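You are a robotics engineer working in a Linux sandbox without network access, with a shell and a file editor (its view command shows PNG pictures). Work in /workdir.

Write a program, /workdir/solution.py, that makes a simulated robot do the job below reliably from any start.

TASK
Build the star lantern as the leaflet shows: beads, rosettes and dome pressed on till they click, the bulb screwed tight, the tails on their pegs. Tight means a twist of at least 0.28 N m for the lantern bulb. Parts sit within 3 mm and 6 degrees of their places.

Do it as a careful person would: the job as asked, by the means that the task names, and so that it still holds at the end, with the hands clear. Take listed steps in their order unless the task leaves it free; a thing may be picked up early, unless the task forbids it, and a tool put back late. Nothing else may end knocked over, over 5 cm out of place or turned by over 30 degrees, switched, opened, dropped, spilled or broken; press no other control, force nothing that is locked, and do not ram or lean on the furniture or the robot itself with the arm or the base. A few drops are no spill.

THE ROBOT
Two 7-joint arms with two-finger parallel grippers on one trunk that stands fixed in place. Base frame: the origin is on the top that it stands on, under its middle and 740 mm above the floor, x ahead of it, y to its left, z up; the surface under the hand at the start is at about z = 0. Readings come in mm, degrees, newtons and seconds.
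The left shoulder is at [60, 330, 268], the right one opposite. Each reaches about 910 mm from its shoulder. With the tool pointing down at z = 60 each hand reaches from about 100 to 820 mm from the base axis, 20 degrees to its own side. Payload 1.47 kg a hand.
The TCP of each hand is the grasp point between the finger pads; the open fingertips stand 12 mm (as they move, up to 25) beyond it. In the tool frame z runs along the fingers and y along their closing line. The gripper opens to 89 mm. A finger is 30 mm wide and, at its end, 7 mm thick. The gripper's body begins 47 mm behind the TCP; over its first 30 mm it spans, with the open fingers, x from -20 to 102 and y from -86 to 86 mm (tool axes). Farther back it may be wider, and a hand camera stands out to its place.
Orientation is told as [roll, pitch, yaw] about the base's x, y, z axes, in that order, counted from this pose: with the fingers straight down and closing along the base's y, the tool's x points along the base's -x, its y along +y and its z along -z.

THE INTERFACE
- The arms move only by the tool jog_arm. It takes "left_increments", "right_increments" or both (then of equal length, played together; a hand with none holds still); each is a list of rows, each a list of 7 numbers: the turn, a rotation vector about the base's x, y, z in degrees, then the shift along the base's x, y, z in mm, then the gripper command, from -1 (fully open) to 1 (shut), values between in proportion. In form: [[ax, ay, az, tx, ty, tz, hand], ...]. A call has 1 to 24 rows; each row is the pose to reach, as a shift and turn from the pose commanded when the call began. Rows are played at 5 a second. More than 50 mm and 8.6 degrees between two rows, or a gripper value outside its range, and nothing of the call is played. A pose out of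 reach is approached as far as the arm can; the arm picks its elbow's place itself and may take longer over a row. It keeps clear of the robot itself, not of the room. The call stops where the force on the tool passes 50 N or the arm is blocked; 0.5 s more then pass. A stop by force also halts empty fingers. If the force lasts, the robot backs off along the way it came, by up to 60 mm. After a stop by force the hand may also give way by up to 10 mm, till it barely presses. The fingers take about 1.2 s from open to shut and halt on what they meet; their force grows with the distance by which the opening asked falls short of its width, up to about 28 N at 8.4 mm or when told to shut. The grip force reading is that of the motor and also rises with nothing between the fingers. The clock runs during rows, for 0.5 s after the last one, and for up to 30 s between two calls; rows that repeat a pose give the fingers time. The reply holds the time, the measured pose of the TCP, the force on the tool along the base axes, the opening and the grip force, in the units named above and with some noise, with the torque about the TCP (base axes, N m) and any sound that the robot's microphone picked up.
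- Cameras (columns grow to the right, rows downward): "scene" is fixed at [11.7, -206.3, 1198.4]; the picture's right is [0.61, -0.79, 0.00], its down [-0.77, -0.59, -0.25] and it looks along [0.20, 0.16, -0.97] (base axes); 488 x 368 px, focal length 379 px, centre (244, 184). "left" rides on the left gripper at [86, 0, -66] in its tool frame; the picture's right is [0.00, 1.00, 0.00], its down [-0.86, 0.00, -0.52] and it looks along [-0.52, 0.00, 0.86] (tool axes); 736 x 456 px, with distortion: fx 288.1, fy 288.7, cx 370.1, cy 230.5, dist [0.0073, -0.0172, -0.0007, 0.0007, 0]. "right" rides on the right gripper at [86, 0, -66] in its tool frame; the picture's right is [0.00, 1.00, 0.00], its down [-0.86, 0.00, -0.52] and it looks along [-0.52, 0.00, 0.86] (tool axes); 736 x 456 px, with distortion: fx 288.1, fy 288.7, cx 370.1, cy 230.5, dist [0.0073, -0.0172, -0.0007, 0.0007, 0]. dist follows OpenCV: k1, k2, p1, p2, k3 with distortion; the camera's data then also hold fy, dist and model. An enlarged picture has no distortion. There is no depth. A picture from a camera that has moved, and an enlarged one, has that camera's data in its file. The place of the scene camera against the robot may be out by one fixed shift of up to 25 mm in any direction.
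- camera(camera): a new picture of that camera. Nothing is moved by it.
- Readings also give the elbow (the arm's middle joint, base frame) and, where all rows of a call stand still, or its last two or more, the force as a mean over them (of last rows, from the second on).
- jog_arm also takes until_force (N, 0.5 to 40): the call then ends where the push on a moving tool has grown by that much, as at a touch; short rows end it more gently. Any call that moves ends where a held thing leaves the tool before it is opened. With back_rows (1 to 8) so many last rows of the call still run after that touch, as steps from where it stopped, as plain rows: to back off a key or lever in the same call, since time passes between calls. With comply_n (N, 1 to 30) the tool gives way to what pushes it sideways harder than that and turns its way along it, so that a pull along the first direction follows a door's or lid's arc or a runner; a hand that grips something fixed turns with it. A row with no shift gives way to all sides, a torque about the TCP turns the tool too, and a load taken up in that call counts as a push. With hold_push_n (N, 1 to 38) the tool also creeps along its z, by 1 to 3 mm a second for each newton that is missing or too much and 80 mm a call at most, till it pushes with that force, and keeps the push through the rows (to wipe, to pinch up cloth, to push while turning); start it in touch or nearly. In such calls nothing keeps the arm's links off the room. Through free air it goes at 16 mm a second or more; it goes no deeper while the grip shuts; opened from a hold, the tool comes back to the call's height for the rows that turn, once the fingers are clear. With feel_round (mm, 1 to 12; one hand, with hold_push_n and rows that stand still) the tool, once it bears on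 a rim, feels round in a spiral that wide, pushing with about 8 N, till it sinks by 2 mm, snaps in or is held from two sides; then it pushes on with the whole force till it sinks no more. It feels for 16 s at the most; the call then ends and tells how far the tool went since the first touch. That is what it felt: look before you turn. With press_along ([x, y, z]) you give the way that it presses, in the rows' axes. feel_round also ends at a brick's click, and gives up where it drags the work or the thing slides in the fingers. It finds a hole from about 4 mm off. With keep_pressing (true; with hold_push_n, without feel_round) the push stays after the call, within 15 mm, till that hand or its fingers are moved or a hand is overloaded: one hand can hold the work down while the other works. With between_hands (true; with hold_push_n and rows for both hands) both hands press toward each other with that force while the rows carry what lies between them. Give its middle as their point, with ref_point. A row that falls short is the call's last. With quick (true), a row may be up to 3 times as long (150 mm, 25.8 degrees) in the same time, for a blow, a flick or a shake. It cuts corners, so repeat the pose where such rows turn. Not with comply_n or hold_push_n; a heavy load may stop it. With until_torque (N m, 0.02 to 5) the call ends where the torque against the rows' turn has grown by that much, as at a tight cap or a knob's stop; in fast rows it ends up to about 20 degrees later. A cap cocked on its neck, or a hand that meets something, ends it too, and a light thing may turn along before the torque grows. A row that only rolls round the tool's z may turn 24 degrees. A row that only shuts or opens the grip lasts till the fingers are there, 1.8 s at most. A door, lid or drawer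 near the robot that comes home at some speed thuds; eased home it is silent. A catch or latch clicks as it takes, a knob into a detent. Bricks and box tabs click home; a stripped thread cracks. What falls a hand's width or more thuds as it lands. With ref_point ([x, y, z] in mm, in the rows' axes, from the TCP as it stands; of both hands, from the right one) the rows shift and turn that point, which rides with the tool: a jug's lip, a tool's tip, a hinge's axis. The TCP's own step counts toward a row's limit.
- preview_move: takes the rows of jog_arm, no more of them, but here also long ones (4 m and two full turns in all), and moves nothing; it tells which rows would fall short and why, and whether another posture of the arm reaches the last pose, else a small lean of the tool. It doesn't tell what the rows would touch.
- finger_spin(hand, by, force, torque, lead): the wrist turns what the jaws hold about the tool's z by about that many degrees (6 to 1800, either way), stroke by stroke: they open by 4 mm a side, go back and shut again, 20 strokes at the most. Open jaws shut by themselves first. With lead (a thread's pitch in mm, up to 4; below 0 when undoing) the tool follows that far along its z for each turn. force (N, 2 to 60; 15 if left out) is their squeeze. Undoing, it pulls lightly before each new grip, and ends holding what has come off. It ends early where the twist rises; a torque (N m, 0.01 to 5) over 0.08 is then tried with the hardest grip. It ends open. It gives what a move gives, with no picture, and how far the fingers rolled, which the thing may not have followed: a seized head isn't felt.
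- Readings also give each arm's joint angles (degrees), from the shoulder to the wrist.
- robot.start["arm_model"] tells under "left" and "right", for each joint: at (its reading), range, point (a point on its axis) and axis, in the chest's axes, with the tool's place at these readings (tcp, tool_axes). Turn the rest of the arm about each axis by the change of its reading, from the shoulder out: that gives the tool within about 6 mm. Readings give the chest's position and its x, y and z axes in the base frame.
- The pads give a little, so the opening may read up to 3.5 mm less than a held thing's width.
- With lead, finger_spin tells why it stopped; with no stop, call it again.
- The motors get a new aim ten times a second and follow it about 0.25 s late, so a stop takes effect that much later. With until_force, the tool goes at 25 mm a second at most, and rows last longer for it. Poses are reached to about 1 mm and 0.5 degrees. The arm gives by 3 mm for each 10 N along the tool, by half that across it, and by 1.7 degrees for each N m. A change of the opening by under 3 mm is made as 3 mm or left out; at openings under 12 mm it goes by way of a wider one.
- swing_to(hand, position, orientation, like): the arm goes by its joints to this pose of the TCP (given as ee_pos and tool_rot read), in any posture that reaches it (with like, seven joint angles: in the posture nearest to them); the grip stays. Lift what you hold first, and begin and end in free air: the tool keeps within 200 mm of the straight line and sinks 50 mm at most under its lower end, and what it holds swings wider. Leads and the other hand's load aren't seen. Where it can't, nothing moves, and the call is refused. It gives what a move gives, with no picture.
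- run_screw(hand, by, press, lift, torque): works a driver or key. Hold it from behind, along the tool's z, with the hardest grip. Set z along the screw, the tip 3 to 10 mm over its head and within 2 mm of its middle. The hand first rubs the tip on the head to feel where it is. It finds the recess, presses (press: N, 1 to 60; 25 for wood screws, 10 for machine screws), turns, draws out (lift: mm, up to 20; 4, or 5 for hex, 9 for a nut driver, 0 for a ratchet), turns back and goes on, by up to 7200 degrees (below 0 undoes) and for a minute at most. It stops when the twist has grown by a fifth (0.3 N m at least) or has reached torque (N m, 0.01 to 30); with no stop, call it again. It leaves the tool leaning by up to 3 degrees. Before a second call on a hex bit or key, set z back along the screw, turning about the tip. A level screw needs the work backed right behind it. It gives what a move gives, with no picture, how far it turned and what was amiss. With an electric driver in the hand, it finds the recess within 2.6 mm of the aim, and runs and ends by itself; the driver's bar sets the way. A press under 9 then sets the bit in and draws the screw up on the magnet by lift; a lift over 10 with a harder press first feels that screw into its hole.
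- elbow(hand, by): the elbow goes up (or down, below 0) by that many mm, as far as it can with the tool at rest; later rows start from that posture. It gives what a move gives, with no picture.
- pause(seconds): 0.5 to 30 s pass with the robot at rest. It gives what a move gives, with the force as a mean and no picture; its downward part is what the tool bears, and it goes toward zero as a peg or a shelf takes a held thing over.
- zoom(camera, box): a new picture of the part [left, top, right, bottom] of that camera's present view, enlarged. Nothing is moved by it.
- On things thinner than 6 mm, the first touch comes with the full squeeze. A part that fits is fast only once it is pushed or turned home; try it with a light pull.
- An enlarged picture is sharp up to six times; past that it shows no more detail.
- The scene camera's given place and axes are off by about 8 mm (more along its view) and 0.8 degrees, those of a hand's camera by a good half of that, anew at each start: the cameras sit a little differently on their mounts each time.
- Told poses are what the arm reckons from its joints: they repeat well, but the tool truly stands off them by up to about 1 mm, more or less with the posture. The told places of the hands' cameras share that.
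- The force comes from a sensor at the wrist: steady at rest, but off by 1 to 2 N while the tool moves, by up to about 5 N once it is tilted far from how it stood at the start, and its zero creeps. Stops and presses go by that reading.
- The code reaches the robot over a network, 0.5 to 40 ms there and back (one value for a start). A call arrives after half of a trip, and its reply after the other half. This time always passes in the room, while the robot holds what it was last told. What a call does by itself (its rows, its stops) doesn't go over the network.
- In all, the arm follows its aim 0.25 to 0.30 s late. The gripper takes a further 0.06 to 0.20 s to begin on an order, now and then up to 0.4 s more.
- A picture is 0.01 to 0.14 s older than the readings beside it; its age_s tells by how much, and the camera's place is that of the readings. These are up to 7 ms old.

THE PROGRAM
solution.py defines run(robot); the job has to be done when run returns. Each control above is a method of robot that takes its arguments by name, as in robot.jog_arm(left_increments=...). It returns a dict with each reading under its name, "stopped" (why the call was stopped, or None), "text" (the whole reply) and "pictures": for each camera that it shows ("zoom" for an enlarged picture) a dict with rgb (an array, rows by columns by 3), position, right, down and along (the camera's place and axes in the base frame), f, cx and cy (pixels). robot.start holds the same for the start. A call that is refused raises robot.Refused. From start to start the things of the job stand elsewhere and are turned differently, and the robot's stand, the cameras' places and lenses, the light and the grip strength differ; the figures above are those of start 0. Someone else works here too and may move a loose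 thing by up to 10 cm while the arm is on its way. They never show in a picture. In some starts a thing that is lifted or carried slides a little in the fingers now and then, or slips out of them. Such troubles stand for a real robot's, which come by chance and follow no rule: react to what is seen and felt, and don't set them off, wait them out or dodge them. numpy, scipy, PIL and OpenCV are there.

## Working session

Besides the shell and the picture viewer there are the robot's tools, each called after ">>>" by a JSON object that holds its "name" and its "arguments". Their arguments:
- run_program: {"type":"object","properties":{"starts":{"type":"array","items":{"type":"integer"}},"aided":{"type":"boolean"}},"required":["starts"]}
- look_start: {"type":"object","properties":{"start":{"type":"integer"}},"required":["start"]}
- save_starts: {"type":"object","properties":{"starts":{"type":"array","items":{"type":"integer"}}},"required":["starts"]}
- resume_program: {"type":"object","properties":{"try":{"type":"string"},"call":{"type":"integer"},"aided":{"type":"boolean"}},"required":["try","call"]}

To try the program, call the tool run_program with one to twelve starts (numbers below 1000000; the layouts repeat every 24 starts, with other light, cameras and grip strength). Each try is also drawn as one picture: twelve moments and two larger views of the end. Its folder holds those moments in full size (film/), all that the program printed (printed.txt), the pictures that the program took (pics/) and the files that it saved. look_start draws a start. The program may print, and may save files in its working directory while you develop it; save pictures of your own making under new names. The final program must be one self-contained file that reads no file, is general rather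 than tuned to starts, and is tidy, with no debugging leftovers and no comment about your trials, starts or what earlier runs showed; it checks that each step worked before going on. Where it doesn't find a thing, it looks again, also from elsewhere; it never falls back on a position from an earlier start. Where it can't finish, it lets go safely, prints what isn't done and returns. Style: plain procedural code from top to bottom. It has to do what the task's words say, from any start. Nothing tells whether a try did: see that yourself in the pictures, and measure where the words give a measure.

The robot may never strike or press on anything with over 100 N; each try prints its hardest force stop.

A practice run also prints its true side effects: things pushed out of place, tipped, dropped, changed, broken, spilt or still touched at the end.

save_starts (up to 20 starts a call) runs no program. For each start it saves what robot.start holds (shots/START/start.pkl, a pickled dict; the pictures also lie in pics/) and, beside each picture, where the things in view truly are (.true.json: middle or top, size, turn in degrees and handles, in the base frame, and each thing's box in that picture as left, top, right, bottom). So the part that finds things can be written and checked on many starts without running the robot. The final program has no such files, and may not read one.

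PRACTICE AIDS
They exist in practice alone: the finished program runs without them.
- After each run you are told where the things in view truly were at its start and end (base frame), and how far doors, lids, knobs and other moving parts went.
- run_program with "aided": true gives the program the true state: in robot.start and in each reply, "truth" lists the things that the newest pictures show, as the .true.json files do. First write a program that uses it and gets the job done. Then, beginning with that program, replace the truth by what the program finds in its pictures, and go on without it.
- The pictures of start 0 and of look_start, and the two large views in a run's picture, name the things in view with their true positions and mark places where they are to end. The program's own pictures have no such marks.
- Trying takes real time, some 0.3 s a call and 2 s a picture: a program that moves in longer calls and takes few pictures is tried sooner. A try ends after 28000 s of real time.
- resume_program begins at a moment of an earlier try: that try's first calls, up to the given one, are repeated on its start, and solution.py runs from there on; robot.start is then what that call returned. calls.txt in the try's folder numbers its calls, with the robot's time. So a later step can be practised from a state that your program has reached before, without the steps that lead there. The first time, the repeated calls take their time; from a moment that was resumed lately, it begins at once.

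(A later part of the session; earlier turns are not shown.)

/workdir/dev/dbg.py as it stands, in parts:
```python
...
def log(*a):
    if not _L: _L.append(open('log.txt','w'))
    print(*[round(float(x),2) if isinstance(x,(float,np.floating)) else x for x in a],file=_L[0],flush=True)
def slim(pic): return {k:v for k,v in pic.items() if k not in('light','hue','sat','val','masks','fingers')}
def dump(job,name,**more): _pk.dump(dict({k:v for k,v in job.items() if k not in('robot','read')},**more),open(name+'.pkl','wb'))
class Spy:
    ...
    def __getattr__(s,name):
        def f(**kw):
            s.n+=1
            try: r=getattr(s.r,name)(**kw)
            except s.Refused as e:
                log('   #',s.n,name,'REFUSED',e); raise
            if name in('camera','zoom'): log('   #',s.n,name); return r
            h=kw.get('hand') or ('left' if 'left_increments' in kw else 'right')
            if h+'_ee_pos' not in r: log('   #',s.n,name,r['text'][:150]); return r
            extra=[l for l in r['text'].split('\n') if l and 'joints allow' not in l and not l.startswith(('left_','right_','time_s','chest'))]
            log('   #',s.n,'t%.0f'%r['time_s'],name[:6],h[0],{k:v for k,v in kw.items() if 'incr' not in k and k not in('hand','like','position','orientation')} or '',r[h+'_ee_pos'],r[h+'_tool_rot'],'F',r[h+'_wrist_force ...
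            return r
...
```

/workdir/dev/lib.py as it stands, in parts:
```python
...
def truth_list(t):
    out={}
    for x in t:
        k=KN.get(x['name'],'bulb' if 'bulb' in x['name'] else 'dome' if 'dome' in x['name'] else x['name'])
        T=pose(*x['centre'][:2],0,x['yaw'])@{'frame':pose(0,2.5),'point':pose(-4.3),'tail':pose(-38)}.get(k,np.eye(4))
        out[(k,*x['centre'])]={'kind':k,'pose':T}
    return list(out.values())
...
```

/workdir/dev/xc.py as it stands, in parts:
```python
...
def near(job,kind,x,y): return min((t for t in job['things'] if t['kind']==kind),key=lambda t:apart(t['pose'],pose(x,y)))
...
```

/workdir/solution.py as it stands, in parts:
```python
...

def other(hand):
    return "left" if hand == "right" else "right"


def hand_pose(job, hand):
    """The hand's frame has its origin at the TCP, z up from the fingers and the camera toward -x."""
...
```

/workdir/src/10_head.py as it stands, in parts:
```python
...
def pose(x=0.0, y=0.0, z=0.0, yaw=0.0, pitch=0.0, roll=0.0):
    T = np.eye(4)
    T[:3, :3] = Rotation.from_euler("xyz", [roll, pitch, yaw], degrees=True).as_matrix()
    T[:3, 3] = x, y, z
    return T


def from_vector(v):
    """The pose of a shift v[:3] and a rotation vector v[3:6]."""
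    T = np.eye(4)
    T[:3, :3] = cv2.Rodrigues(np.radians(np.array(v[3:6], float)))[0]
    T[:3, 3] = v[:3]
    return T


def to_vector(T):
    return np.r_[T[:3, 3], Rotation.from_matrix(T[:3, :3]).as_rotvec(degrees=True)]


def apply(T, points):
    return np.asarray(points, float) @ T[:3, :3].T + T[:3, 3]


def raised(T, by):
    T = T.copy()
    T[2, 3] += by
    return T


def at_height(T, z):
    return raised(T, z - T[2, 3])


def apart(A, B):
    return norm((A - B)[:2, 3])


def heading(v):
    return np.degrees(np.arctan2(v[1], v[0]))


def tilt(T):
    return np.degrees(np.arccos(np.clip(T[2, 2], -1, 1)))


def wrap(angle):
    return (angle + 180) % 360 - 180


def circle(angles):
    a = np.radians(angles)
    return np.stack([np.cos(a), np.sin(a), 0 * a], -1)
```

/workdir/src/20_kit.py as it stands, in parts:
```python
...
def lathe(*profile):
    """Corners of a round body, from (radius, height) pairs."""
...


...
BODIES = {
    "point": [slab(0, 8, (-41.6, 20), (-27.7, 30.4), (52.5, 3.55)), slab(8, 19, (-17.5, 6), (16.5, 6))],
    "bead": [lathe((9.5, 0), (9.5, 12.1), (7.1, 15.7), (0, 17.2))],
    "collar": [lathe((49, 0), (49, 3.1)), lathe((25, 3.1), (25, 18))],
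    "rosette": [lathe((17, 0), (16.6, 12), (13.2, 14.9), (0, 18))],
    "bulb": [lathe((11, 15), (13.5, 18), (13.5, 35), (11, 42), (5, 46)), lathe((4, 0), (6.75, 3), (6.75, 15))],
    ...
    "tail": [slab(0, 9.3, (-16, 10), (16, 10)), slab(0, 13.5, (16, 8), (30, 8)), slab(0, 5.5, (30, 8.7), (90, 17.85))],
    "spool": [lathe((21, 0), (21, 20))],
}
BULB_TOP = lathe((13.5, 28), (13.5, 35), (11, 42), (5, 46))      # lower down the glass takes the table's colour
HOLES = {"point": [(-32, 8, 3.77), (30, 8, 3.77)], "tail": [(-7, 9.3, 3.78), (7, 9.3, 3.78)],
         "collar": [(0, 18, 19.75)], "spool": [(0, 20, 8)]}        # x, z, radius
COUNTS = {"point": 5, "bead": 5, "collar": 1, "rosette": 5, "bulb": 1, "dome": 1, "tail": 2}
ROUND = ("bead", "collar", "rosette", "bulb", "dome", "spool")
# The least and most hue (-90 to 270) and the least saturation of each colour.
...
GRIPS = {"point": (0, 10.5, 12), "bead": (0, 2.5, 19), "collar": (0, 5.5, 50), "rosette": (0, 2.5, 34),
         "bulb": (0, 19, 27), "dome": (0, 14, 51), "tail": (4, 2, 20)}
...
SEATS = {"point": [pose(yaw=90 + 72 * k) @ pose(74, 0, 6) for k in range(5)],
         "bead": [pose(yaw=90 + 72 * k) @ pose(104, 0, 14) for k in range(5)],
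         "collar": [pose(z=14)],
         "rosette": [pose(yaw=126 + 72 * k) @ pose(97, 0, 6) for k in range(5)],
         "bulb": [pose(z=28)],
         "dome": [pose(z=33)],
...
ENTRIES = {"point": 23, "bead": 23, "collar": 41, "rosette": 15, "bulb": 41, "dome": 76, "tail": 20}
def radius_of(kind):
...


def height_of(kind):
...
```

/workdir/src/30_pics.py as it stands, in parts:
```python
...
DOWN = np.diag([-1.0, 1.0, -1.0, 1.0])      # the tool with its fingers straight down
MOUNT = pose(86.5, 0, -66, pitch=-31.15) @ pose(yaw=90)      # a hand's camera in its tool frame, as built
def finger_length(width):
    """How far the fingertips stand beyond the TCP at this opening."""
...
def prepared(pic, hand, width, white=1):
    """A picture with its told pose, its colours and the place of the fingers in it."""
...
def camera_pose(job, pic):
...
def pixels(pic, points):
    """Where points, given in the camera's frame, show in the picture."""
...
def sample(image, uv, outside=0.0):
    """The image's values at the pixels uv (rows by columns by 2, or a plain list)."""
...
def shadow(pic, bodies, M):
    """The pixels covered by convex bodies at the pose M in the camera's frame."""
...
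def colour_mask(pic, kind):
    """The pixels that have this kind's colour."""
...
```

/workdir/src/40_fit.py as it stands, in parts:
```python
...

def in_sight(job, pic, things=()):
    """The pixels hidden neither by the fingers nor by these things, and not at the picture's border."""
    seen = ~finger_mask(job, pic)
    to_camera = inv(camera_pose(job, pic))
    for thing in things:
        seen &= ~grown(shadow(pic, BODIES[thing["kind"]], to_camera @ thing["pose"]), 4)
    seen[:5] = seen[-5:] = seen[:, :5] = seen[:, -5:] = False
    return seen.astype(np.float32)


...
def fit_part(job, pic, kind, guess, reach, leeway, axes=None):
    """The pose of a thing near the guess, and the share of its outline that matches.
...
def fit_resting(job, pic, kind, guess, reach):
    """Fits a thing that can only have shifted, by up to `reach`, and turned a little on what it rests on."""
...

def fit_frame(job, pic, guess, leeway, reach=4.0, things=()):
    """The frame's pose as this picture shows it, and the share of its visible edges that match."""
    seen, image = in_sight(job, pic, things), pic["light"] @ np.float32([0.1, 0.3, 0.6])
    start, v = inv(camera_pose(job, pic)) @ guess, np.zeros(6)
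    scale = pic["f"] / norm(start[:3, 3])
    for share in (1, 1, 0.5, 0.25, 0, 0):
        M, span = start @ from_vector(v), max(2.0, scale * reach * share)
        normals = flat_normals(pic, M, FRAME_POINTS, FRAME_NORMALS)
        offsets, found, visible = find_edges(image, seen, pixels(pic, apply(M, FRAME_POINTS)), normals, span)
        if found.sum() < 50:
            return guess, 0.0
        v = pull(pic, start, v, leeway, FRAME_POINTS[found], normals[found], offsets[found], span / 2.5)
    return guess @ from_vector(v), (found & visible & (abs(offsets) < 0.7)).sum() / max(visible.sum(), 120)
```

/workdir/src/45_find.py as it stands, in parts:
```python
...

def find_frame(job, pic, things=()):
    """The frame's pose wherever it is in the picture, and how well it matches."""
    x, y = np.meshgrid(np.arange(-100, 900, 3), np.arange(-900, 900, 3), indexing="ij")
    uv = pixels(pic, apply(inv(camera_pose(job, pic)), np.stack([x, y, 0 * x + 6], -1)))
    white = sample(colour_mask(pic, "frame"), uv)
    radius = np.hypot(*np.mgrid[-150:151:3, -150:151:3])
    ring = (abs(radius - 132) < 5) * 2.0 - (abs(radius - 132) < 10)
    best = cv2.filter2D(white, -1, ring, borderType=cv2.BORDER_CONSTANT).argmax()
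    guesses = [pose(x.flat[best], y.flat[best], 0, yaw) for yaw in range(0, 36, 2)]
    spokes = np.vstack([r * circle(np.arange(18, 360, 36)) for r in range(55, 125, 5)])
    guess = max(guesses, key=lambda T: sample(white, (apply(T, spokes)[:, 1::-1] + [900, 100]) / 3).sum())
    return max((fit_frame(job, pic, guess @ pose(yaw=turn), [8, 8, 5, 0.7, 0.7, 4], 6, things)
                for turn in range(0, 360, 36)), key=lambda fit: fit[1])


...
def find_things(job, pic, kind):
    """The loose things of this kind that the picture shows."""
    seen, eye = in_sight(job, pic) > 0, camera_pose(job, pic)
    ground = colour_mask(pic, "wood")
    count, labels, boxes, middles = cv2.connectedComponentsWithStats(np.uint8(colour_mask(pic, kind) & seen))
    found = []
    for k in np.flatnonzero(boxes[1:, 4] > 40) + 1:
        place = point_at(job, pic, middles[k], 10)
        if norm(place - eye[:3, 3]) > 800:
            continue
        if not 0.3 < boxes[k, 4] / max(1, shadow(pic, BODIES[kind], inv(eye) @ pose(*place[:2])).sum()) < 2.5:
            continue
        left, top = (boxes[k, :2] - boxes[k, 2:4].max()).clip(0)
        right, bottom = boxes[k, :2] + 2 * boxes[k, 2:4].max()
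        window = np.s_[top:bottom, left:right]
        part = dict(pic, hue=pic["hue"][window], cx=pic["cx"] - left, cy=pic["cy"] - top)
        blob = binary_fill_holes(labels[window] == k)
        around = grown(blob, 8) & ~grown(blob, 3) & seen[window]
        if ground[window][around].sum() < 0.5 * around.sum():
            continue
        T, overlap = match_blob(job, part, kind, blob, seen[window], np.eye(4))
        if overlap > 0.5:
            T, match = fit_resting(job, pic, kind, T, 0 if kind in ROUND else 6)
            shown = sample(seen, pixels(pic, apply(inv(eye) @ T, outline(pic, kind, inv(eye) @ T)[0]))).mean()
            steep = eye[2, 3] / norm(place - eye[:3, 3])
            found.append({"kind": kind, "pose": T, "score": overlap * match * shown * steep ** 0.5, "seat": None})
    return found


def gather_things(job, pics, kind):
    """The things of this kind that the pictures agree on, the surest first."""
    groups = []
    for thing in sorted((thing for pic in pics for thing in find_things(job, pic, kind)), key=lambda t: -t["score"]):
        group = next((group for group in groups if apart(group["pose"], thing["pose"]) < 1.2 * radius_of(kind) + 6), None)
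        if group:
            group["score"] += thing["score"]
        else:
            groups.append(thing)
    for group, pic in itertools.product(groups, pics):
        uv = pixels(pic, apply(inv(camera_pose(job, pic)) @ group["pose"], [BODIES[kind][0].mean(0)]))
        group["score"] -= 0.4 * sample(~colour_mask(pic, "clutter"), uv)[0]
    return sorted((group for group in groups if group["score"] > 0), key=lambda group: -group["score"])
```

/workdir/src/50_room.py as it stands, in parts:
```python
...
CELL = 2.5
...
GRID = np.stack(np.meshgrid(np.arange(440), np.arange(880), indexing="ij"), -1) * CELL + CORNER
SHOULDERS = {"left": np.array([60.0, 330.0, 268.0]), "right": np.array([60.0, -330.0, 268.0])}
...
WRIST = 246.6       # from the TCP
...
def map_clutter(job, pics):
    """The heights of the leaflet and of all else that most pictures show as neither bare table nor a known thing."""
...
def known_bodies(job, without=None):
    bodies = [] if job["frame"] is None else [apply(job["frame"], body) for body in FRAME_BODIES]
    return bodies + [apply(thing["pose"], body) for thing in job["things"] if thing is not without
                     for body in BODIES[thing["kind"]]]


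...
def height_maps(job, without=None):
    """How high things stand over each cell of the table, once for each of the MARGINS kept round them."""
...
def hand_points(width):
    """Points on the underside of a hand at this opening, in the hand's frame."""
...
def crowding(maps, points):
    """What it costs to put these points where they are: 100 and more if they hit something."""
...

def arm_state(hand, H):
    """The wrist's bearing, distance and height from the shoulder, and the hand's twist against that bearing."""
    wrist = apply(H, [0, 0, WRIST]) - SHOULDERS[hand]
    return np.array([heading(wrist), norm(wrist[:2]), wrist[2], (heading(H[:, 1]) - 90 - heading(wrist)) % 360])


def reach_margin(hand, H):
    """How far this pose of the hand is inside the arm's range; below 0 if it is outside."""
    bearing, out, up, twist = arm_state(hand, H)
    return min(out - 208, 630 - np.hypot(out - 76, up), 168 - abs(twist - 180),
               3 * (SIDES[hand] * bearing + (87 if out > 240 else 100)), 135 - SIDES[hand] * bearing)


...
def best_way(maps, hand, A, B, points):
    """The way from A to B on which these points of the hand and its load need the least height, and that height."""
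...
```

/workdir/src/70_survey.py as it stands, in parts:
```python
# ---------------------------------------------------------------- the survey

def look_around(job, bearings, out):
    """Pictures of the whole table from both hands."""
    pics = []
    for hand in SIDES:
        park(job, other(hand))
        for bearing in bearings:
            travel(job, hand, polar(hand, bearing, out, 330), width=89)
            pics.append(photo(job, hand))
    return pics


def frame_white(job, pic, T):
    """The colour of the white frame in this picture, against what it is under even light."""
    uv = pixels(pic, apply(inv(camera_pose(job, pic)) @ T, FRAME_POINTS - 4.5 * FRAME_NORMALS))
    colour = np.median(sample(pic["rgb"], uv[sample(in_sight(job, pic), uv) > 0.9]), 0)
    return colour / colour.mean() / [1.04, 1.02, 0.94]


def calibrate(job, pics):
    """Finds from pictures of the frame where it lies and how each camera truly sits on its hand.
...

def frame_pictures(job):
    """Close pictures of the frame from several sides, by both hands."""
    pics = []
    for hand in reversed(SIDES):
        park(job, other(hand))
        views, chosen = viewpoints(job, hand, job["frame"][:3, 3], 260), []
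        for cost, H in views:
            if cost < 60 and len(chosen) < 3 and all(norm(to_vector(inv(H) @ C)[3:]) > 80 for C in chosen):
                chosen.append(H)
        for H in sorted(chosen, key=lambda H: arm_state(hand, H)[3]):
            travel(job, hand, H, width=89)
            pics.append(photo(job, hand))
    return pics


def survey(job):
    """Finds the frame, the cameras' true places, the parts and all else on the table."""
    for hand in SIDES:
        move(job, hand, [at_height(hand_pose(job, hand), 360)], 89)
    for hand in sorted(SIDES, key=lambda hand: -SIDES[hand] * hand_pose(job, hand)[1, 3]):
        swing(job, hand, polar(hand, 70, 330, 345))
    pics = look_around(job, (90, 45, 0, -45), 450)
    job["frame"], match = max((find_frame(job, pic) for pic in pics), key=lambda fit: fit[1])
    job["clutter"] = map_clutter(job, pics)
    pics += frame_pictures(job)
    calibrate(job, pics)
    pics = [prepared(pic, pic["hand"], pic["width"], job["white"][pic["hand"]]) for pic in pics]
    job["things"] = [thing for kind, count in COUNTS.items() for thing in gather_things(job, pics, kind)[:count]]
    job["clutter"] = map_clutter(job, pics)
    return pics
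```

```bash
cd /workdir && cp -r src dev/src_old1 && python3 - <<'EOF'
import re
def sub(f,a,b,n=1):
    s=open(f).read(); assert a in s,(f,a); open(f,'w').write(s.replace(a,b) if n==0 else s.replace(a,b,n))
f='src/20_kit.py'
sub(f,'''    "spool": [lathe((21, 0), (21, 20))],\n''','')
sub(f,'''"collar": [(0, 18, 19.75)], "spool": [(0, 20, 8)]}''','''"collar": [(0, 18, 19.75)]}''')
sub(f,'''"dome", "spool")''','''"dome")\nCLICKING = ("bead", "rosette", "dome")''')
sub(f,'pose(z=28)','pose(z=25.5)')
f='src/40_fit.py'
sub(f,'''def fit_frame(job, pic, guess, leeway, reach=4.0, things=()):''','''def fit_frame(job, pic, guess, leeway, reach=4.0):''')
sub(f,'''in_sight(job, pic, things), pic["light"] @''','''in_sight(job, pic, seated_things(job, guess) + job["load"]), pic["light"] @''')
sub(f,'''def in_sight(job''','''def seated_things(job, frame):
    return [{"kind": kind, "pose": frame @ SEATS[kind][seat]} for kind, seat in job["seated"]]


def in_sight(job''')
f='src/45_find.py'
sub(f,'def find_frame(job, pic, things=()):','def find_frame(job, pic):')
sub(f,', 6, things)',', 6)')
sub(f,'''seen, eye = in_sight(job, pic) > 0, camera_pose(job, pic)''','''seen, eye = in_sight(job, pic, seated_things(job, job["frame"])) > 0, camera_pose(job, pic)''')
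sub(f,''', "seat": None})''','})')
s=open(f).read(); s=s[:s.index('def gather_things')]+'''def bare(job, pic, thing):
    """Whether the picture shows bare table where this thing should be."""
    middle = apply(inv(camera_pose(job, pic)) @ thing["pose"], [BODIES[thing["kind"]][0].mean(0)])
    return norm(middle) < 700 and sample(~colour_mask(pic, "clutter"), pixels(pic, middle))[0] > 0.5


def note_things(job, pics):
    """Brings the list of loose parts up to date: keeps of each kind the surest ones, as many as are still needed."""
    loose = []
    for kind in COUNTS:
        wanted, groups = len(open_seats(job, kind)), []
        fresh = [thing for pic in pics if wanted for thing in find_things(job, pic, kind)]
        for thing in sorted(fresh, key=lambda thing: -thing["score"]) + loose_things(job, kind):
            group = next((g for g in groups if apart(g["pose"], thing["pose"]) < min(radius_of(kind) + 8, 35)), None)
            doubts = sum(bare(job, pic, thing) for pic in pics)
            if group:
                group["score"] += thing["score"]
            elif not doubts or any(thing is new for new in fresh):
                groups.append(dict(thing, score=thing["score"] - 0.4 * doubts))
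        loose += sorted((group for group in groups if group["score"] > 0), key=lambda group: -group["score"])[:wanted]
    job["loose"] = loose


def loose_things(job, kind):
    return [thing for thing in job["loose"] if thing["kind"] == kind]


def open_seats(job, kind):
    return [seat for seat in range(COUNTS[kind]) if (kind, seat) not in job["seated"]]


def colour_share(job, pic, kind, T, things=()):
    """How much of a part at T has the right colour in the picture, where these things don't hide it."""
    bodies = [BULB_TOP] if kind == "bulb" else BODIES[kind]
    cover = shadow(pic, bodies, inv(camera_pose(job, pic)) @ T) & (in_sight(job, pic, things) > 0)
    return colour_mask(pic, kind)[cover].sum() / max(cover.sum(), 30)


'''
open(f,'w').write(s)
f='src/50_room.py'
sub(f,'''    return bodies + [apply(thing["pose"], body) for thing in job["things"] if thing is not without
                     for body in BODIES[thing["kind"]]]''','''    things = [thing for thing in job["loose"] if thing is not without] + seated_things(job, job["frame"])
    return bodies + [apply(thing["pose"], body) for thing in things for body in BODIES[thing["kind"]]]''')
sub(f,'''    return min(out - 208, 630 - np.hypot(out - 76, up), 168 - abs(twist - 180),
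''','''    beside = norm((apply(H, [0, 0, WRIST]) - SHOULDERS[other(hand)])[:2])
    return min(out - 208, 630 - np.hypot(out - 76, up), 168 - abs(twist - 180), beside - 215,
''')
sub(f,'''def arm_state(hand, H):''','''def other(hand):
    return "left" if hand == "right" else "right"


def arm_state(hand, H):''')
EOF
cat > src/60_move.py <<'EOF'
# ---------------------------------------------------------------- moving and looking

def command(job, control, **arguments):
    """Calls one of the robot's controls and keeps its readings. Returns why it stopped, if it did."""
    job["read"] = getattr(job["robot"], control)(**arguments)
    job["clicks"] += any(line.startswith("heard") and "snap" in line for line in job["read"]["text"].splitlines())
    return job["read"]["stopped"]


def hand_pose(job, hand):
    """The hand's frame has its origin at the TCP, z up from the fingers and the camera toward -x."""
    roll, pitch, yaw = job["read"][hand + "_tool_rot"]
    return pose(*job["read"][hand + "_ee_pos"], yaw, pitch, roll)


def opening(job, hand):
    return job["read"][hand + "_width"]


def is_at(job, hand, H):
    miss = to_vector(inv(H) @ hand_pose(job, hand))
    return norm(miss[:3]) < 6 and norm(miss[3:]) < 3


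def move(job, hand, goals, width=None, step=40.0, **options):
    """Takes the hand through these poses, with the fingers asked to this width. Returns why it stopped, if it did."""
    if width is not None:
        job["grip"][hand] = float(np.clip(1 - 2 * width / 89, -1, 1))
    way = [hand_pose(job, hand)]
    for goal in goals:
        last = way[-1]
        change = to_vector(inv(last) @ goal)
        count = int(max(norm(change[:3]) / step, norm(change[3:]) / min(step, 8))) + 1
        way += [last @ from_vector(change * k / count) for k in range(1, count + 1)]
    way.append(way[-1])
    for first in range(1, len(way), 24):
        here = way[first - 1]
        if not is_at(job, hand, here):
            return "out of reach"
        rows = [[*to_vector(H @ inv(here))[3:].tolist(), *(H - here)[:3, 3].tolist(), job["grip"][hand]]
                for H in way[first:first + 24]]
        if command(job, "jog_arm", **{hand + "_increments": rows}, **options):
            break
    return job["read"]["stopped"]


def set_fingers(job, hand, width):
    move(job, hand, [hand_pose(job, hand)] * 2, width)


def rise(job, hand, by, width=None):
    return move(job, hand, [raised(hand_pose(job, hand), by)], width, step=25)


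def polar(hand, bearing, out, z, twist=180):
    """The upright hand at this place round its shoulder; at a twist of 180 the camera is outermost."""
    return pose(*(SHOULDERS[hand] + out * circle(bearing))[:2], z, bearing + twist)


def swing(job, hand, H):
    """Swings the arm to this upright pose of the hand, elbow up. Returns whether it went."""
    bearing, out, up, twist = arm_state(hand, H)
    span, upper, fore = np.hypot(out - 76, up), 297.7, 351.2
    at_shoulder = np.degrees(np.arccos((upper ** 2 + span ** 2 - fore ** 2) / (2 * upper * span)))
    at_elbow = np.degrees(np.arccos((upper ** 2 + fore ** 2 - span ** 2) / (2 * upper * fore)))
    shoulder, elbow = 79.8 - heading([out - 76, up]) - at_shoulder, 202.9 - at_elbow
    joints = [-SIDES[hand] * bearing, shoulder, 0, elbow, 0, 180 - shoulder - elbow, SIDES[hand] * (twist - 180)]
    try:
        return not command(job, "swing_to", hand=hand, position=H[:3, 3].tolist(), like=[float(q) for q in joints],
                           orientation=[0, 0, float(heading(H[:, 0]))])
    except job["robot"].Refused:
        return False


def travel(job, hand, goal, width=None):
    """Takes the hand and its load up over what is in the way, across and down. Returns whether it got there."""
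    here = hand_pose(job, hand)
    points = [apply(load["held"], np.vstack(BODIES[load["kind"]])) for load in job["load"]] or [hand_points(30)]
    way, height = best_way(height_maps(job), hand, here, goal, np.vstack(points + [hand_points(opening(job, hand))]))
    heights = np.linspace(here[2, 3], goal[2, 3], len(way)).clip(min(height, 360))
    return not move(job, hand, [*map(at_height, way, heights), goal], width) and is_at(job, hand, goal)


def aloft(hand, H):
    """An upright pose in free air near H, from which the arm can swing."""
    bearing, out, _, twist = arm_state(hand, H)
    return polar(hand, bearing, np.clip(out, 225, 450), np.clip(H[2, 3], 190, 330), np.clip(twist, 12, 348))


def go(job, hand, goal, width=89):
    """Takes the empty hand to the goal; a long way is swung, which also sets the elbow upright again."""
    here = hand_pose(job, hand)
    turn = arm_state(hand, goal)[0] - arm_state(hand, here)[0]
    if abs(turn) / 2 + abs(job["read"][hand + "_joint angles"][2]) > 20:
        if is_at(job, hand, aloft(hand, here)) or travel(job, hand, aloft(hand, here), width):
            swing(job, hand, aloft(hand, goal))
    if (is_at(job, hand, goal) and abs(opening(job, hand) - width) < 4) or travel(job, hand, goal, width):
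        return True
    job["barred"].append((hand, goal))
    return False


def park(job, hand):
    rest = polar(hand, 70 * SIDES[hand], 330, 330)
    return is_at(job, hand, rest) or go(job, hand, rest)


def photo(job, hand):
    pic = job["robot"].camera(camera=hand)["pictures"][hand]
    return prepared(pic, hand, opening(job, hand), job["white"][hand])


def close_up(job, pic, kind, T):
    """An enlarged picture of the thing at T, from where the wide picture was just taken."""
    hand = pic["hand"]
    uv = pixels(pic, apply(inv(camera_pose(job, pic)) @ T, np.vstack(BODIES[kind])))
    size = np.array(pic["hue"].shape[::-1])
    box = size * np.clip(((1.25 * np.ptp(uv, axis=0) + 50) / size).max(), 0.2, 0.9)
    corner = np.clip((uv.min(0) + uv.max(0) - box) / 2, 0, size - box)
    reply = job["robot"].zoom(camera=hand, box=[int(v) for v in (*corner, *corner + box)])
    return prepared(reply["pictures"]["zoom"], hand, opening(job, hand), job["white"][hand])


def viewpoints(job, hand, target, distance, count):
    """So many poses, at most, from which this hand's camera sees the target from different sides."""
    maps, points, views, chosen = height_maps(job), hand_points(89), [], []
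    for yaw, (pitch, slant) in itertools.product(range(0, 360, 15), ((0, 15), (-10, 35), (-25, 50))):
        eye = apply(pose(*target, yaw, -slant), [0, 0, distance])
        H = pose(*eye, yaw, pitch) @ pose(*-(DOWN @ MOUNT)[:3, 3])
        if reach_margin(hand, H) > 5 and not crowding(maps, apply(raised(H, -15), points)):
            views.append((abs(arm_state(hand, H)[3] - 180) / 100 - pitch, H))
    for _, H in sorted(views, key=lambda view: view[0]):
        if len(chosen) < count and all(norm(to_vector(inv(H) @ earlier)[3:]) > 80 for earlier in chosen):
            chosen.append(H)
    return sorted(chosen, key=lambda H: arm_state(hand, H)[3])


def pictures_of(job, hand, target, distance, count):
    """Pictures of a place by this hand, from several sides."""
    views = viewpoints(job, hand, target, distance, count)
    return [photo(job, hand) for H in views if park(job, other(hand)) and go(job, hand, H)]


EOF
python3 - <<'EOF'
s=open('/workdir/src/70_survey.py').read()
a=s.index('def look_around'); b=s.index('def frame_white')
s=s[:a]+'''def look_around(job, sweep):
    """Pictures of the whole table from both hands; each sweep sees it from other places."""
    bearings, out, twist = SWEEPS[sweep % len(SWEEPS)]
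    return [photo(job, hand) for hand, side in SIDES.items() for bearing in bearings
            if park(job, other(hand)) and go(job, hand, polar(hand, side * bearing, out, 330, twist))]


'''+s[b:]
s=s.replace('the survey\n\n','''the survey

SWEEPS = [((90, 45, 0, -45), 450, 180), ((105, 65, 20, -25, -60), 380, 110), ((105, 65, 20, -25, -60), 380, 250)]


''',1)
s=s[:s.index('def frame_pictures')]+'''def survey(job):
    """Finds the frame, the cameras' true places, the parts and all else on the table. Returns whether it could."""
    for hand in SIDES:
        move(job, hand, [at_height(hand_pose(job, hand), 360)], 89)
    for hand in sorted(SIDES, key=lambda hand: -SIDES[hand] * hand_pose(job, hand)[1, 3]):
        swing(job, hand, polar(hand, 70 * SIDES[hand], 330, 330))
    pics = []
    for sweep in range(len(SWEEPS)):
        pics += look_around(job, sweep)
        job["frame"], match = max((find_frame(job, pic) for pic in pics), key=lambda fit: fit[1], default=(None, 0))
        if match < 0.6:
            continue
        job["clutter"] = map_clutter(job, pics)
        for hand in reversed(SIDES):
            pics += pictures_of(job, hand, job["frame"][:3, 3], 260 + 40 * sweep, 3)
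        if calibrate(job, pics) < 4:
            pics = [prepared(pic, pic["hand"], pic["width"], job["white"][pic["hand"]]) for pic in pics]
            note_things(job, pics)
            if sum(thing["score"] > 0.6 for thing in job["loose"]) < sum(COUNTS.values()):
                pics, job["loose"] = pics + look_around(job, sweep + 1), []
                note_things(job, pics)
            job["clutter"] = map_clutter(job, pics)
            dump(job, "survey", pics=[slim(p) for p in pics])
            log("survey", [(t["kind"][:2], round(float(t["score"]), 1)) for t in job["loose"]])
            return True
    return False


'''
open('/workdir/src/70_survey.py','w').write(s)
EOF
cat > src/75_plan.py <<'EOF'
# ---------------------------------------------------------------- choosing grips

LEANS = np.array([0, 7, -7, 14, -14, 21, -21, 28, -28, 36, 44])


def grip_pose(kind, turn, lean):
    """The hand's pose in the frame of the part that it holds."""
    along, height, width = GRIPS[kind]
    slant = np.radians(lean)
    return (pose(along, 0, height + 13 * abs(np.sin(slant)), turn) @ pose(-4 * np.sin(slant), pitch=lean)
            @ pose(z=finger_length(width)))


def turns_of(kind):
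    return range(0, 360, 15 if kind in ROUND else 180)


def stance_cost(job, maps, hand, H, points, headroom):
    """What it costs to have the hand at H and to come down there from that much higher; infinite if it can't."""
    margin = min(reach_margin(hand, H), reach_margin(hand, raised(H, headroom)))
    if margin <= 0:
        return np.inf
    failures = sum(barred_hand == hand and apart(H, B) < 15 and norm(to_vector(inv(H) @ B)[3:] * [3, 3, 1]) < 25
                   for barred_hand, B in job["barred"])
    return (crowding(maps, apply(H, points)) + 20 / (margin + 5) + (tilt(H) / 10) ** 2
            + abs(arm_state(hand, H)[3] - 180) / 200 + 30 * failures)


def grip_costs(job, maps, kind, T, headroom):
    """What it costs to hold a part that is at T, by hand, lean and turn."""
    points = hand_points(GRIPS[kind][2] + 12)
    grips = [[T @ grip_pose(kind, turn, lean) for turn in turns_of(kind)] for lean in LEANS]
    return np.array([[[stance_cost(job, maps, hand, H, points, headroom) for H in row] for row in grips]
                     for hand in SIDES])


def best_grip(kind, taking, leaving):
    """The cheapest way to take a part so that it can be left elsewhere: its cost, the hand and the grip."""
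    total = taking + (leaving.min(2, keepdims=True) if kind in ROUND else leaving)
    hand, lean, turn = np.unravel_index(total.argmin(), total.shape)
    return total.min(), list(SIDES)[hand], grip_pose(kind, turns_of(kind)[turn], LEANS[lean])


def free_spots(maps, kind, near):
    """Places on the table with room for a part and the fingers round it, the nearest first."""
    room = cv2.distanceTransform(np.uint8(maps[0] == 0), cv2.DIST_L2, 5) * CELL
    spots = GRID[::4, ::4][room[::4, ::4] > min(radius_of(kind) + 30, 75)]
    chosen = []
    for spot in spots[norm(spots - near[:2, 3], axis=1).argsort()]:
        if all(norm(spot - earlier) > 70 for earlier in chosen):
            chosen.append(spot)
    return chosen


def plan(job, kind):
    """The next move of a part of this kind: straight to a seat or, where no hand does that well, to a better spot."""
    upright = np.where(abs(LEANS) > (0 if kind == "bulb" else 15), np.inf, (LEANS / 6) ** 2)[:, None]
    maps = height_maps(job)
    takings = [(thing, grip_costs(job, height_maps(job, thing), kind, thing["pose"], 70))
               for thing in loose_things(job, kind)]
    seatings = [(seat, upright + grip_costs(job, maps, kind, job["frame"] @ SEATS[kind][seat], 60))
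                for seat in open_seats(job, kind)]
    options = [(*best_grip(kind, taking, seating), thing, seat, None)
               for (thing, taking), (seat, seating) in itertools.product(takings, seatings)]
    detour = 8
    floor = min(taking.min() for _, taking in takings) + min(seating.min() for _, seating in seatings) + detour
    for spot in free_spots(maps, kind, job["frame"])[:16]:
        if min(option[0] for option in options) <= floor + 6:
            break
        for yaw in [0] if kind in ROUND else range(0, 360, 20):
            T = pose(*spot, 0, yaw) @ pose(-np.vstack(BODIES[kind])[:, 0].mean())
            there = grip_costs(job, maps, kind, T, 70)
            onward = detour + min(best_grip(kind, there, seating)[0] for _, seating in seatings)
            options += [(*best_grip(kind, taking + onward, there), thing, None, T) for thing, taking in takings]
    return dict(zip(("cost", "hand", "grip", "thing", "seat", "spot"), min(options, key=lambda option: option[0])))


def best_stance(job, hand, goal):
    """The best pose of the hand that has the held part at the goal; a round part may be turned any way."""
    load, maps = job["load"][0], height_maps(job)
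    points, turns = hand_points(opening(job, hand) + 12), range(0, 360, 5 if load["kind"] in ROUND else 360)
    stances = [goal @ pose(yaw=turn) @ inv(load["held"]) for turn in turns]
    return min(stances, key=lambda H: stance_cost(job, maps, hand, H, points, 60))


EOF
cat > src/80_work.py <<'EOF'
# ---------------------------------------------------------------- handling parts

def level(T):
    return pose(*T[:3, 3], heading(T[:, 0]))


def holding(job, hand, kind):
    return abs(opening(job, hand) - GRIPS[kind][2]) < 4.5


def pick(job, hand, thing, grip):
    """Goes over a loose part, looks where exactly it lies and takes it. Returns whether the hand holds it."""
    kind, width = thing["kind"], GRIPS[thing["kind"]][2]
    if not (park(job, other(hand)) and go(job, hand, raised(thing["pose"] @ grip, 70), width + 14)):
        return False
    pic = photo(job, hand)
    T, match = fit_resting(job, pic, kind, thing["pose"], 16)
    log("check", kind, to_vector(inv(thing["pose"]) @ T), match, colour_share(job, pic, kind, T))
    room = crowding(height_maps(job, thing), apply(thing["pose"] @ grip, hand_points(width + 12)))
    job["loose"] = [known for known in job["loose"] if known is not thing]
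    job["last seen"] = thing["pose"][:3, 3]
    note_things(job, [pic])
    if match < 0.5 or colour_share(job, pic, kind, T) < 0.5:
        return False
    thing = dict(thing, pose=T, held=inv(grip))
    job["loose"] = [known for known in job["loose"] if apart(known["pose"], T) > 12] + [thing]
    H = T @ grip
    if crowding(height_maps(job, thing), apply(H, hand_points(width + 12))) > room + 90:
        return False
    move(job, hand, [raised(H, height_of(kind) - GRIPS[kind][1] + 12)])
    if move(job, hand, [H], until_force=6) and not is_at(job, hand, H):
        move(job, hand, [H], until_force=6)
    if is_at(job, hand, H):
        set_fingers(job, hand, 0)
        if holding(job, hand, kind):
            job["load"] = [job["loose"].pop()]
            return True
        set_fingers(job, hand, max(width, opening(job, hand)) + 14)
    job["barred"].append((hand, H))
    rise(job, hand, 70)
    return False


def carry(job, hand, H):
    """Carries the held part to this pose of the hand. Returns whether it got there, still held."""
    for _ in range(3):
        if travel(job, hand, H) and holding(job, hand, job["load"][0]["kind"]):
            return True
        set_fingers(job, hand, 0)
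        if not holding(job, hand, job["load"][0]["kind"]):
            return False
        if travel(job, hand, aloft(hand, hand_pose(job, hand))):
            swing(job, hand, aloft(hand, H))
    job["barred"].append((hand, H))
    return False


def measure_load(job, hand, pic):
    """Finds how the part sits in the fingers. Returns its pose and how well that matches the picture."""
    load, H = job["load"][0], hand_pose(job, hand)
    kind, guess = load["kind"], H @ load["held"]
    leeway = [3, 0.5, 1.5, 0.5, 2, 0.01 if kind in ROUND else 1]
    T, match = fit_part(job, close_up(job, pic, kind, guess), kind, guess, [8, 0, 5, 0, 8, 0], leeway, H)
    log("held", kind, H[:3, :3].T @ (T - guess)[:3, 3], "tilt", tilt(T), match)
    load["pose"] = T if match > 0.45 else guess
    load["held"] = inv(H) @ (load["pose"] if tilt(load["pose"]) > 2 else level(load["pose"]))
    return match


def measure_frame(job, pic):
    """The frame's pose as this picture has it, or None if the frame isn't where it was."""
    frame, match = fit_frame(job, pic, job["frame"], [3, 3, 1, 0.2, 0.2, 1.5], 5)
    log("frame", to_vector(inv(job["frame"]) @ frame), match)
    if match < 0.6:
        return None
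    job["frame"] = at_height(level(frame), 0)
    return frame


def release(job, hand):
    """Opens the fingers and draws them up and away."""
    load = job["load"].pop()
    job["last seen"] = (hand_pose(job, hand) @ load["held"])[:3, 3]
    if opening(job, hand) > 6:
        set_fingers(job, hand, opening(job, hand) + 12)
    rise(job, hand, 60)


def set_down(job, hand, spot):
    """Puts the held part on the table and lets go of it."""
    load = job["load"][0]
    if carry(job, hand, raised(best_stance(job, hand, spot), 15)):
        measure_load(job, hand, photo(job, hand))
        H = at_height(level(load["pose"]), 0) @ inv(load["held"])
        move(job, hand, [raised(H, 8), raised(H, -4)], step=3, until_force=4)
        job["loose"].append(dict(load, pose=at_height(level(load["pose"]), 0)))
    release(job, hand)


def line_up(job, hand, seat):
    """Brings the held part exactly over its seat. Returns the hand's pose for the seated part, or None."""
    load = job["load"][0]
    kind, S = load["kind"], SEATS[load["kind"]][seat]
    above = ENTRIES[kind] - S[2, 3] + 10
    H = best_stance(job, hand, job["frame"] @ S)
    if not carry(job, hand, raised(H, above)):
        return None
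    for _ in range(4):
        pic = photo(job, hand)
        measure_load(job, hand, pic)
        frame = measure_frame(job, pic)
        if frame is None or not holding(job, hand, kind):
            return None
        turned = load["pose"] if kind in ROUND else frame @ S
        H = pose(*(frame @ S)[:3, 3], heading(turned[:, 0])) @ inv(load["held"])
        change = to_vector(inv(raised(H, above)) @ hand_pose(job, hand))
        if norm(change) < 5:
            move(job, hand, [raised(H, above - 5)])
            return H
        move(job, hand, [raised(H, above)])
    return None


def lower_onto(job, hand, H, rest):
    """Lowers the held part over its peg until the hand is no more than `rest` above H. Returns whether it is."""
    for force in (4, 8):
        move(job, hand, [raised(H, -3)], step=3, until_force=force)
        log("touch", (hand_pose(job, hand) - H)[:3, 3])
        if hand_pose(job, hand)[2, 3] < H[2, 3] + rest:
            return True
    move(job, hand, [hand_pose(job, hand)] * 2, hold_push_n=9, feel_round=3)
    log("felt", (hand_pose(job, hand) - H)[:3, 3])
    return hand_pose(job, hand)[2, 3] < H[2, 3] + rest


def press(job, hand, force):
    """Presses straight down, aiming a little toward the shoulder since the loaded arm gives way outward."""
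    here = hand_pose(job, hand)
    goal = pose(*-0.1 * force * circle(arm_state(hand, here)[0])) @ raised(here, -0.45 * force - 2)
    move(job, hand, [goal], step=1.2, until_force=force)


def press_home(job, hand, kind, seat):
    """Presses on a part's top with the shut fingers. Returns whether it clicked."""
    clicks, maps = job["clicks"], height_maps(job)
    top = job["frame"] @ SEATS[kind][seat] @ pose(z=height_of(kind) + 12)
    stances = [top @ pose(yaw=turn, pitch=lean) @ pose(z=finger_length(0))
               for turn in turns_of(kind) for lean in LEANS[:5]]
    H = min(stances, key=lambda H: stance_cost(job, maps, hand, H, hand_points(0), 30) + tilt(H))
    if travel(job, hand, raised(H, 10), 0):
        set_fingers(job, hand, 0)
        move(job, hand, [raised(H, -14)], step=3, until_force=4)
        if hand_pose(job, hand)[2, 3] < H[2, 3] - 6:
            press(job, hand, 34)
        rise(job, hand, 60, GRIPS[kind][2] + 12)
    return job["clicks"] > clicks


def sits_right(job, pic, kind, seat):
    """Whether the picture shows a part on this seat."""
    frame = measure_frame(job, pic)
    if frame is None:
        return False
    S = frame @ SEATS[kind][seat]
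    T, match = fit_resting(job, pic, kind, S, 4)
    miss = to_vector(inv(S) @ T)
    log("sits", kind, seat, miss, match, colour_share(job, pic, kind, T))
    return match > 0.4 and colour_share(job, pic, kind, T) > 0.5 and norm(miss[:3]) < 2.8 and norm(miss[3:]) < 6


def fit_on(job, hand, seat):
    """Puts the held part on this seat, makes it fast and lets go. Returns whether it sits there as it should."""
    kind, clicks = job["load"][0]["kind"], job["clicks"]
    for _ in range(4):
        H = line_up(job, hand, seat)
        if H is None:
            return False
        if lower_onto(job, hand, H, RESTS[kind]):
            break
        move(job, hand, [raised(H, ENTRIES[kind] - SEATS[kind][seat][2, 3] + 10)], step=10)
    else:
        job["barred"].append((hand, H))
        return False
    if kind in CLICKING and job["clicks"] == clicks:
        press(job, hand, 24)
        log("pressed", (hand_pose(job, hand) - H)[:3, 3])
    fast = screw_in(job, hand) if kind == "bulb" else True
    release(job, hand)
    if kind in CLICKING and job["clicks"] == clicks:
        measure_frame(job, photo(job, hand))
        fast = press_home(job, hand, kind, seat)
    return fast and sits_right(job, photo(job, hand), kind, seat)


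EOF
cat > src/85_bulb.py <<'EOF'
# ---------------------------------------------------------------- the bulb's thread

def screw_in(job, hand):
    """Turns the bulb into its socket till it is snug. Returns whether it went down its thread."""
    top = hand_pose(job, hand)[2, 3]
    for _ in range(2):
        command(job, "finger_spin", hand=hand, by=1000, force=15, torque=0.07, lead=3)
        if "twist" in job["read"]["text"]:
            return hand_pose(job, hand)[2, 3] < top - 4
    return False


def hold_frame(job, hand):
    """Pins the frame's rim to the table with shut fingers, leaning away from the other hand at the hub."""
    maps, hub = height_maps(job), job["frame"][:3, 3]

    def cost(H):
        own, others = (abs(wrap(heading(H[:3, 3] - hub) - heading(SHOULDERS[h] - hub))) for h in (hand, other(hand)))
        return stance_cost(job, maps, hand, H, hand_points(0), 60) + own / 20 + max(0, 120 - others) / 5

    H = min((job["frame"] @ pose(yaw=angle) @ pose(132, 0, 16) @ pose(pitch=30) @ pose(0, 0, finger_length(0), turn)
             for angle in range(0, 360, 36) for turn in (90, -90)), key=cost)
    log("hold", cost(H))
    if not go(job, hand, raised(H, 25), 0) or not move(job, hand, [raised(H, -14)], step=4, until_force=4):
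        return False
    move(job, hand, [raised(hand_pose(job, hand), -6)], step=2)
    return job["read"][hand + "_wrist_force"][2] > 6


def tighten_bulb(job):
    """Twists the bulb tight with one hand while the other holds the frame. Returns whether it is tight."""
    maps, points = height_maps(job), hand_points(40)
    stances = [(hand, job["frame"] @ SEATS["bulb"][0] @ grip_pose("bulb", turn, 0))
               for hand in SIDES for turn in turns_of("bulb")]
    hand, H = min(stances, key=lambda stance: stance_cost(job, maps, stance[0], raised(stance[1], 40), points, 20))
    tight = False
    if park(job, other(hand)) and go(job, hand, raised(H, 50), 42) and hold_frame(job, other(hand)):
        frame = measure_frame(job, photo(job, hand))
        H[:2, 3] = job["frame"][:2, 3]
        if frame is not None and not move(job, hand, [raised(H, 35), H], until_force=8):
            command(job, "finger_spin", hand=hand, by=200, force=28, torque=0.36, lead=3)
            tight = "rose to the torque" in job["read"]["text"]
        set_fingers(job, hand, 42)
        rise(job, hand, 50)
        measure_frame(job, photo(job, hand))
    rise(job, other(hand), 30)
    park(job, other(hand))
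    return tight


EOF
cat > src/90_run.py <<'EOF'
# ---------------------------------------------------------------- the job

def search(job, kind):
    """Looks for a loose part of this kind: round where one was last seen, then all over the table."""
    target = job["last seen"] * [1, 1, 0]
    for hand in sorted(SIDES, key=lambda hand: apart(hand_pose(job, hand), pose(*target))):
        pics = pictures_of(job, hand, target, 260, 3)
        dump(job, "search%d" % job["robot"].n, pics=[slim(p) for p in pics])
        note_things(job, pics)
        if loose_things(job, kind):
            return True
    for sweep in range(1):
        note_things(job, look_around(job, sweep))
        if loose_things(job, kind):
            return True
    return False


def fit_all(job, kind):
    """Fits the parts of one kind. Returns whether all their seats are filled."""
    for _ in range(8 + 3 * COUNTS[kind]):
        if not open_seats(job, kind) or not (loose_things(job, kind) or search(job, kind)):
            break
        step = plan(job, kind)
        hand = step["hand"]
        log("PLAN", kind, step["cost"], hand, step["thing"]["pose"][:2, 3], "lean", tilt(step["grip"]), "seat", step["seat"], None if step["spot"] is None else step["spot"][:2, 3])
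        if step["cost"] > 60: dump(job, "plan%d" % job["robot"].n)
        if step["cost"] == np.inf:
            break
        if not pick(job, hand, step["thing"], step["grip"]):
            continue
        if step["seat"] is None:
            set_down(job, hand, step["spot"])
        elif fit_on(job, hand, step["seat"]):
            job["seated"].append((kind, step["seat"]))
        elif job["load"] and holding(job, hand, kind):
            set_down(job, hand, step["thing"]["pose"])
        elif job["load"]:
            release(job, hand)
    return not open_seats(job, kind)


def new_job(robot):
    return {"robot": robot, "read": robot.start, "clicks": 0, "frame": None, "loose": [], "load": [], "seated": [],
            "barred": [], "last seen": np.array([300.0, 0, 0]), "clutter": np.zeros(GRID.shape[:2], np.float32),
            "grip": dict.fromkeys(SIDES, -1.0), "fix": dict.fromkeys(SIDES, np.eye(4)),
            "white": dict.fromkeys(SIDES, 1.0)}


def run(robot):
    job = new_job(Spy(robot))
    if not survey(job):
        print("no frame")
        return
    for kind in COUNTS:
        if not fit_all(job, kind):
            print("Not done:", kind, open_seats(job, kind))
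        if kind == "bulb" and not open_seats(job, kind) and not tighten_bulb(job):
            print("Not tight")
        dump(job, "after_" + kind, call=job["robot"].n)
    for hand in SIDES:
        park(job, hand)
    print("end")


EOF
python3 - <<'EOF'
s=open('/workdir/dev/dbg.py').read()
s=s.replace("""            if name in('camera','zoom'): log('   #',s.n,name); return r""","""            if name in('camera','zoom'):
                log('   #',s.n,name)
                if 'truth' in r and name=='camera': _pk.dump((s.n,[{k:v for k,v in t.items() if k not in('box','handles')} for t in r['truth']]),open('truths.pkl','ab'))
                return r""")
open('/workdir/dev/dbg.py','w').write(s)
import pickle
t=pickle.load(open('/workdir/runs/007_start24/truth.pkl','rb')); print(len(t)); 
seen=set()
for x in t:
    if x['name'] not in seen: seen.add(x['name']); print(str(x)[:420])
EOF
cat > dev/t11.py <<'EOF'
from lib import *
import time
for f in sorted(glob.glob('/workdir/runs/013_*')):
    s=int(f.split('start')[1]); tr=truth_list(pickle.load(open(glob.glob(f'/workdir/runs/00[78]_start{s+24}')[0]+'/truth.pkl','rb')))
    job=pickle.load(open(f+'/survey.pkl','rb')); pics=[prepared(p,p['hand'],p['width'],job['white'][p['hand']]) for p in job.pop('pics')]
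    job.update(loose=[],load=[],seated=[],barred=[])
    t0=time.time(); note_things(job,pics); job['clutter']=map_clutter(job,pics); T=job['loose']
    print(s,len(T),'%.0fs'%(time.time()-t0),' '.join(t['kind'][:2]+'%.0f'%min([apart(t['pose'],u['pose']) for u in T if u['kind']==t['kind']]+[999]) for t in tr if t['kind']!='frame'))
    line=''
    for kind in COUNTS:
        for n in range(12):
            if not loose_things(job,kind): break
            t0=time.time(); st=plan(job,kind); line+=' %s%s%.0f%s(%.0fs)'%(kind[:2],st['hand'][0].upper(),st['cost'],'*' if st['seat'] is None else '',time.time()-t0)
            if st['seat'] is None: st['thing']['pose']=st['spot']
            else: job['loose']=[t for t in job['loose'] if t is not st['thing']]; job['seated'].append((kind,st['seat']))
    print(line)
EOF
./mk.sh && time python3 dev/t11.py
```

```text
176
{'name': 'lantern frame', 'centre': [292.0, -186.0, 21.0], 'size': [274.0, 279.0, 41.0], 'yaw': -176.0, 'tilt': 0, 'foot_top_z': [0.0, 41.0]}
{'name': 'red star point', 'centre': [293.0, 285.0, 10.0], 'size': [95.0, 61.0, 19.0], 'yaw': 176.0, 'tilt': 0, 'foot_top_z': [0.0, 19.0]}
{'name': 'blue collar', 'centre': [422.0, 202.0, 9.0], 'size': [98.0, 98.0, 18.0], 'yaw': -9.0, 'tilt': 0, 'foot_top_z': [0.0, 18.0]}
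{'name': 'pink lantern tail', 'centre': [555.0, 305.0, 7.0], 'size': [106.0, 36.0, 14.0], 'yaw': -52.0, 'tilt': 0, 'foot_top_z': [0.0, 14.0]}
{'name': 'yellow bead', 'centre': [470.0, -463.0, 9.0], 'size': [19.0, 19.0, 17.0], 'yaw': -60.0, 'tilt': 0, 'foot_top_z': [0.0, 17.0]}
{'name': 'green rosette', 'centre': [176.0, -474.0, 9.0], 'size': [34.0, 34.0, 18.0], 'yaw': -47.0, 'tilt': 0, 'foot_top_z': [0.0, 18.0]}
0 20 10s po1 po2 po2 po0 po2 co1 ta1 ta2 be2 ro1 be1 ro3 be1 ro1 be2
 poR2(0s) poL3(0s) poL3(0s) poL33*(2s) poR3(0s) poL55*(2s) poR5(0s) beR3(1s) beR3(1s) beR3(1s) beR3(1s) beR21(0s) coL3(0s) roR10(1s) roR11(1s) roR11(1s) roR16(1s) roR20(0s) buR1(1s) doR4(0s) taL4(0s) taL5(0s)
14 20 9s po1 po2 po2 po1 po1 co1 ta1 ta2 be0 ro0 be1 ro1 be1 ro1 be0 ro1
 poL3(0s) poR3(0s) poR4(0s) poR5(0s) poR44*(2s) poL3(0s) beR2(1s) beR3(1s) beR3(1s) beR3(1s) beR12(1s) coL3(0s) roR10(1s) roR10(1s) roR10(1s) roR11(1s) roR15(0s) buR12*(1s) buR1(1s) doR10(0s) taL4(0s) taL22*(0s) taL14(0s)
19 20 9s po1 po0 po1 po1 po1 co1 ta2 ta2 be1 ro1 be1 ro3 be1 ro1 be2
 poL3(0s) poL3(0s) poR3(0s) poL4(0s) poL4(0s) beR3(1s) beR3(1s) beR3(1s) beR3(1s) beR6(1s) coL3(0s) roR10(1s) roR11(1s) roR11(1s) roR11(1s) roR1931*(1s) roR12(1s) buR0(1s) doR4(0s) taL22*(0s) taL4(0s) taL71*(2s) taL37(0s)
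22 20 7s po2 po1 po5 po3 po2 co1 ta2 ta1 be2 ro1 be2 ro3 be1 ro4 be1 ro3
 poL3(0s) poL3(0s) poL3(0s) poL5(0s) poL374(0s) beL3(1s) beL5(1s) beL5(1s) beL8(1s) beL16(1s) coL3(0s) roL10(1s) roL11(1s) roL13(1s) roL13(1s) roL38*(1s) roL11(1s) buL0(1s) doL4(0s) taL9(0s) taLinf(0s)
6 20 8s po2 po2 po1 po0 po1 co1 ta0 ta0 be2 ro2 be1 ro1 be1 ro0 be0
 poR3(0s) poL3(0s) poL4(0s) poL7(0s) poL31*(1s) poR3(0s) beR3(1s) beR3(1s) beR3(1s) beR12(1s) beL22(1s) coL3(0s) roR10(1s) roR12(1s) roR13(1s) roR15(1s) roR39*(1s) roL11(0s) buR19*(1s) buR1(1s) doR7(0s) taL4(0s) taL8(0s)
8 20 5s po1 po1 po2 po1 po2 co2 ta1 ta1 be1 ro1 be1 ro1 be1 ro2 be1
 poL3(0s) poL3(0s) poL3(0s) poL4(0s) poL20*(0s) poL3(0s) beL3(1s) beL3(1s) beL3(1s) beL11(1s) beL11(1s) coL3(0s) roL10(1s) roL10(1s) roL11(1s) roL11(1s) roL11(0s) buL0(1s) doL14(0s) taL5(0s) taL373*(1s) taR7(0s)
real	2m7.113s
user	2m6.123s
sys	0m1.153s
```

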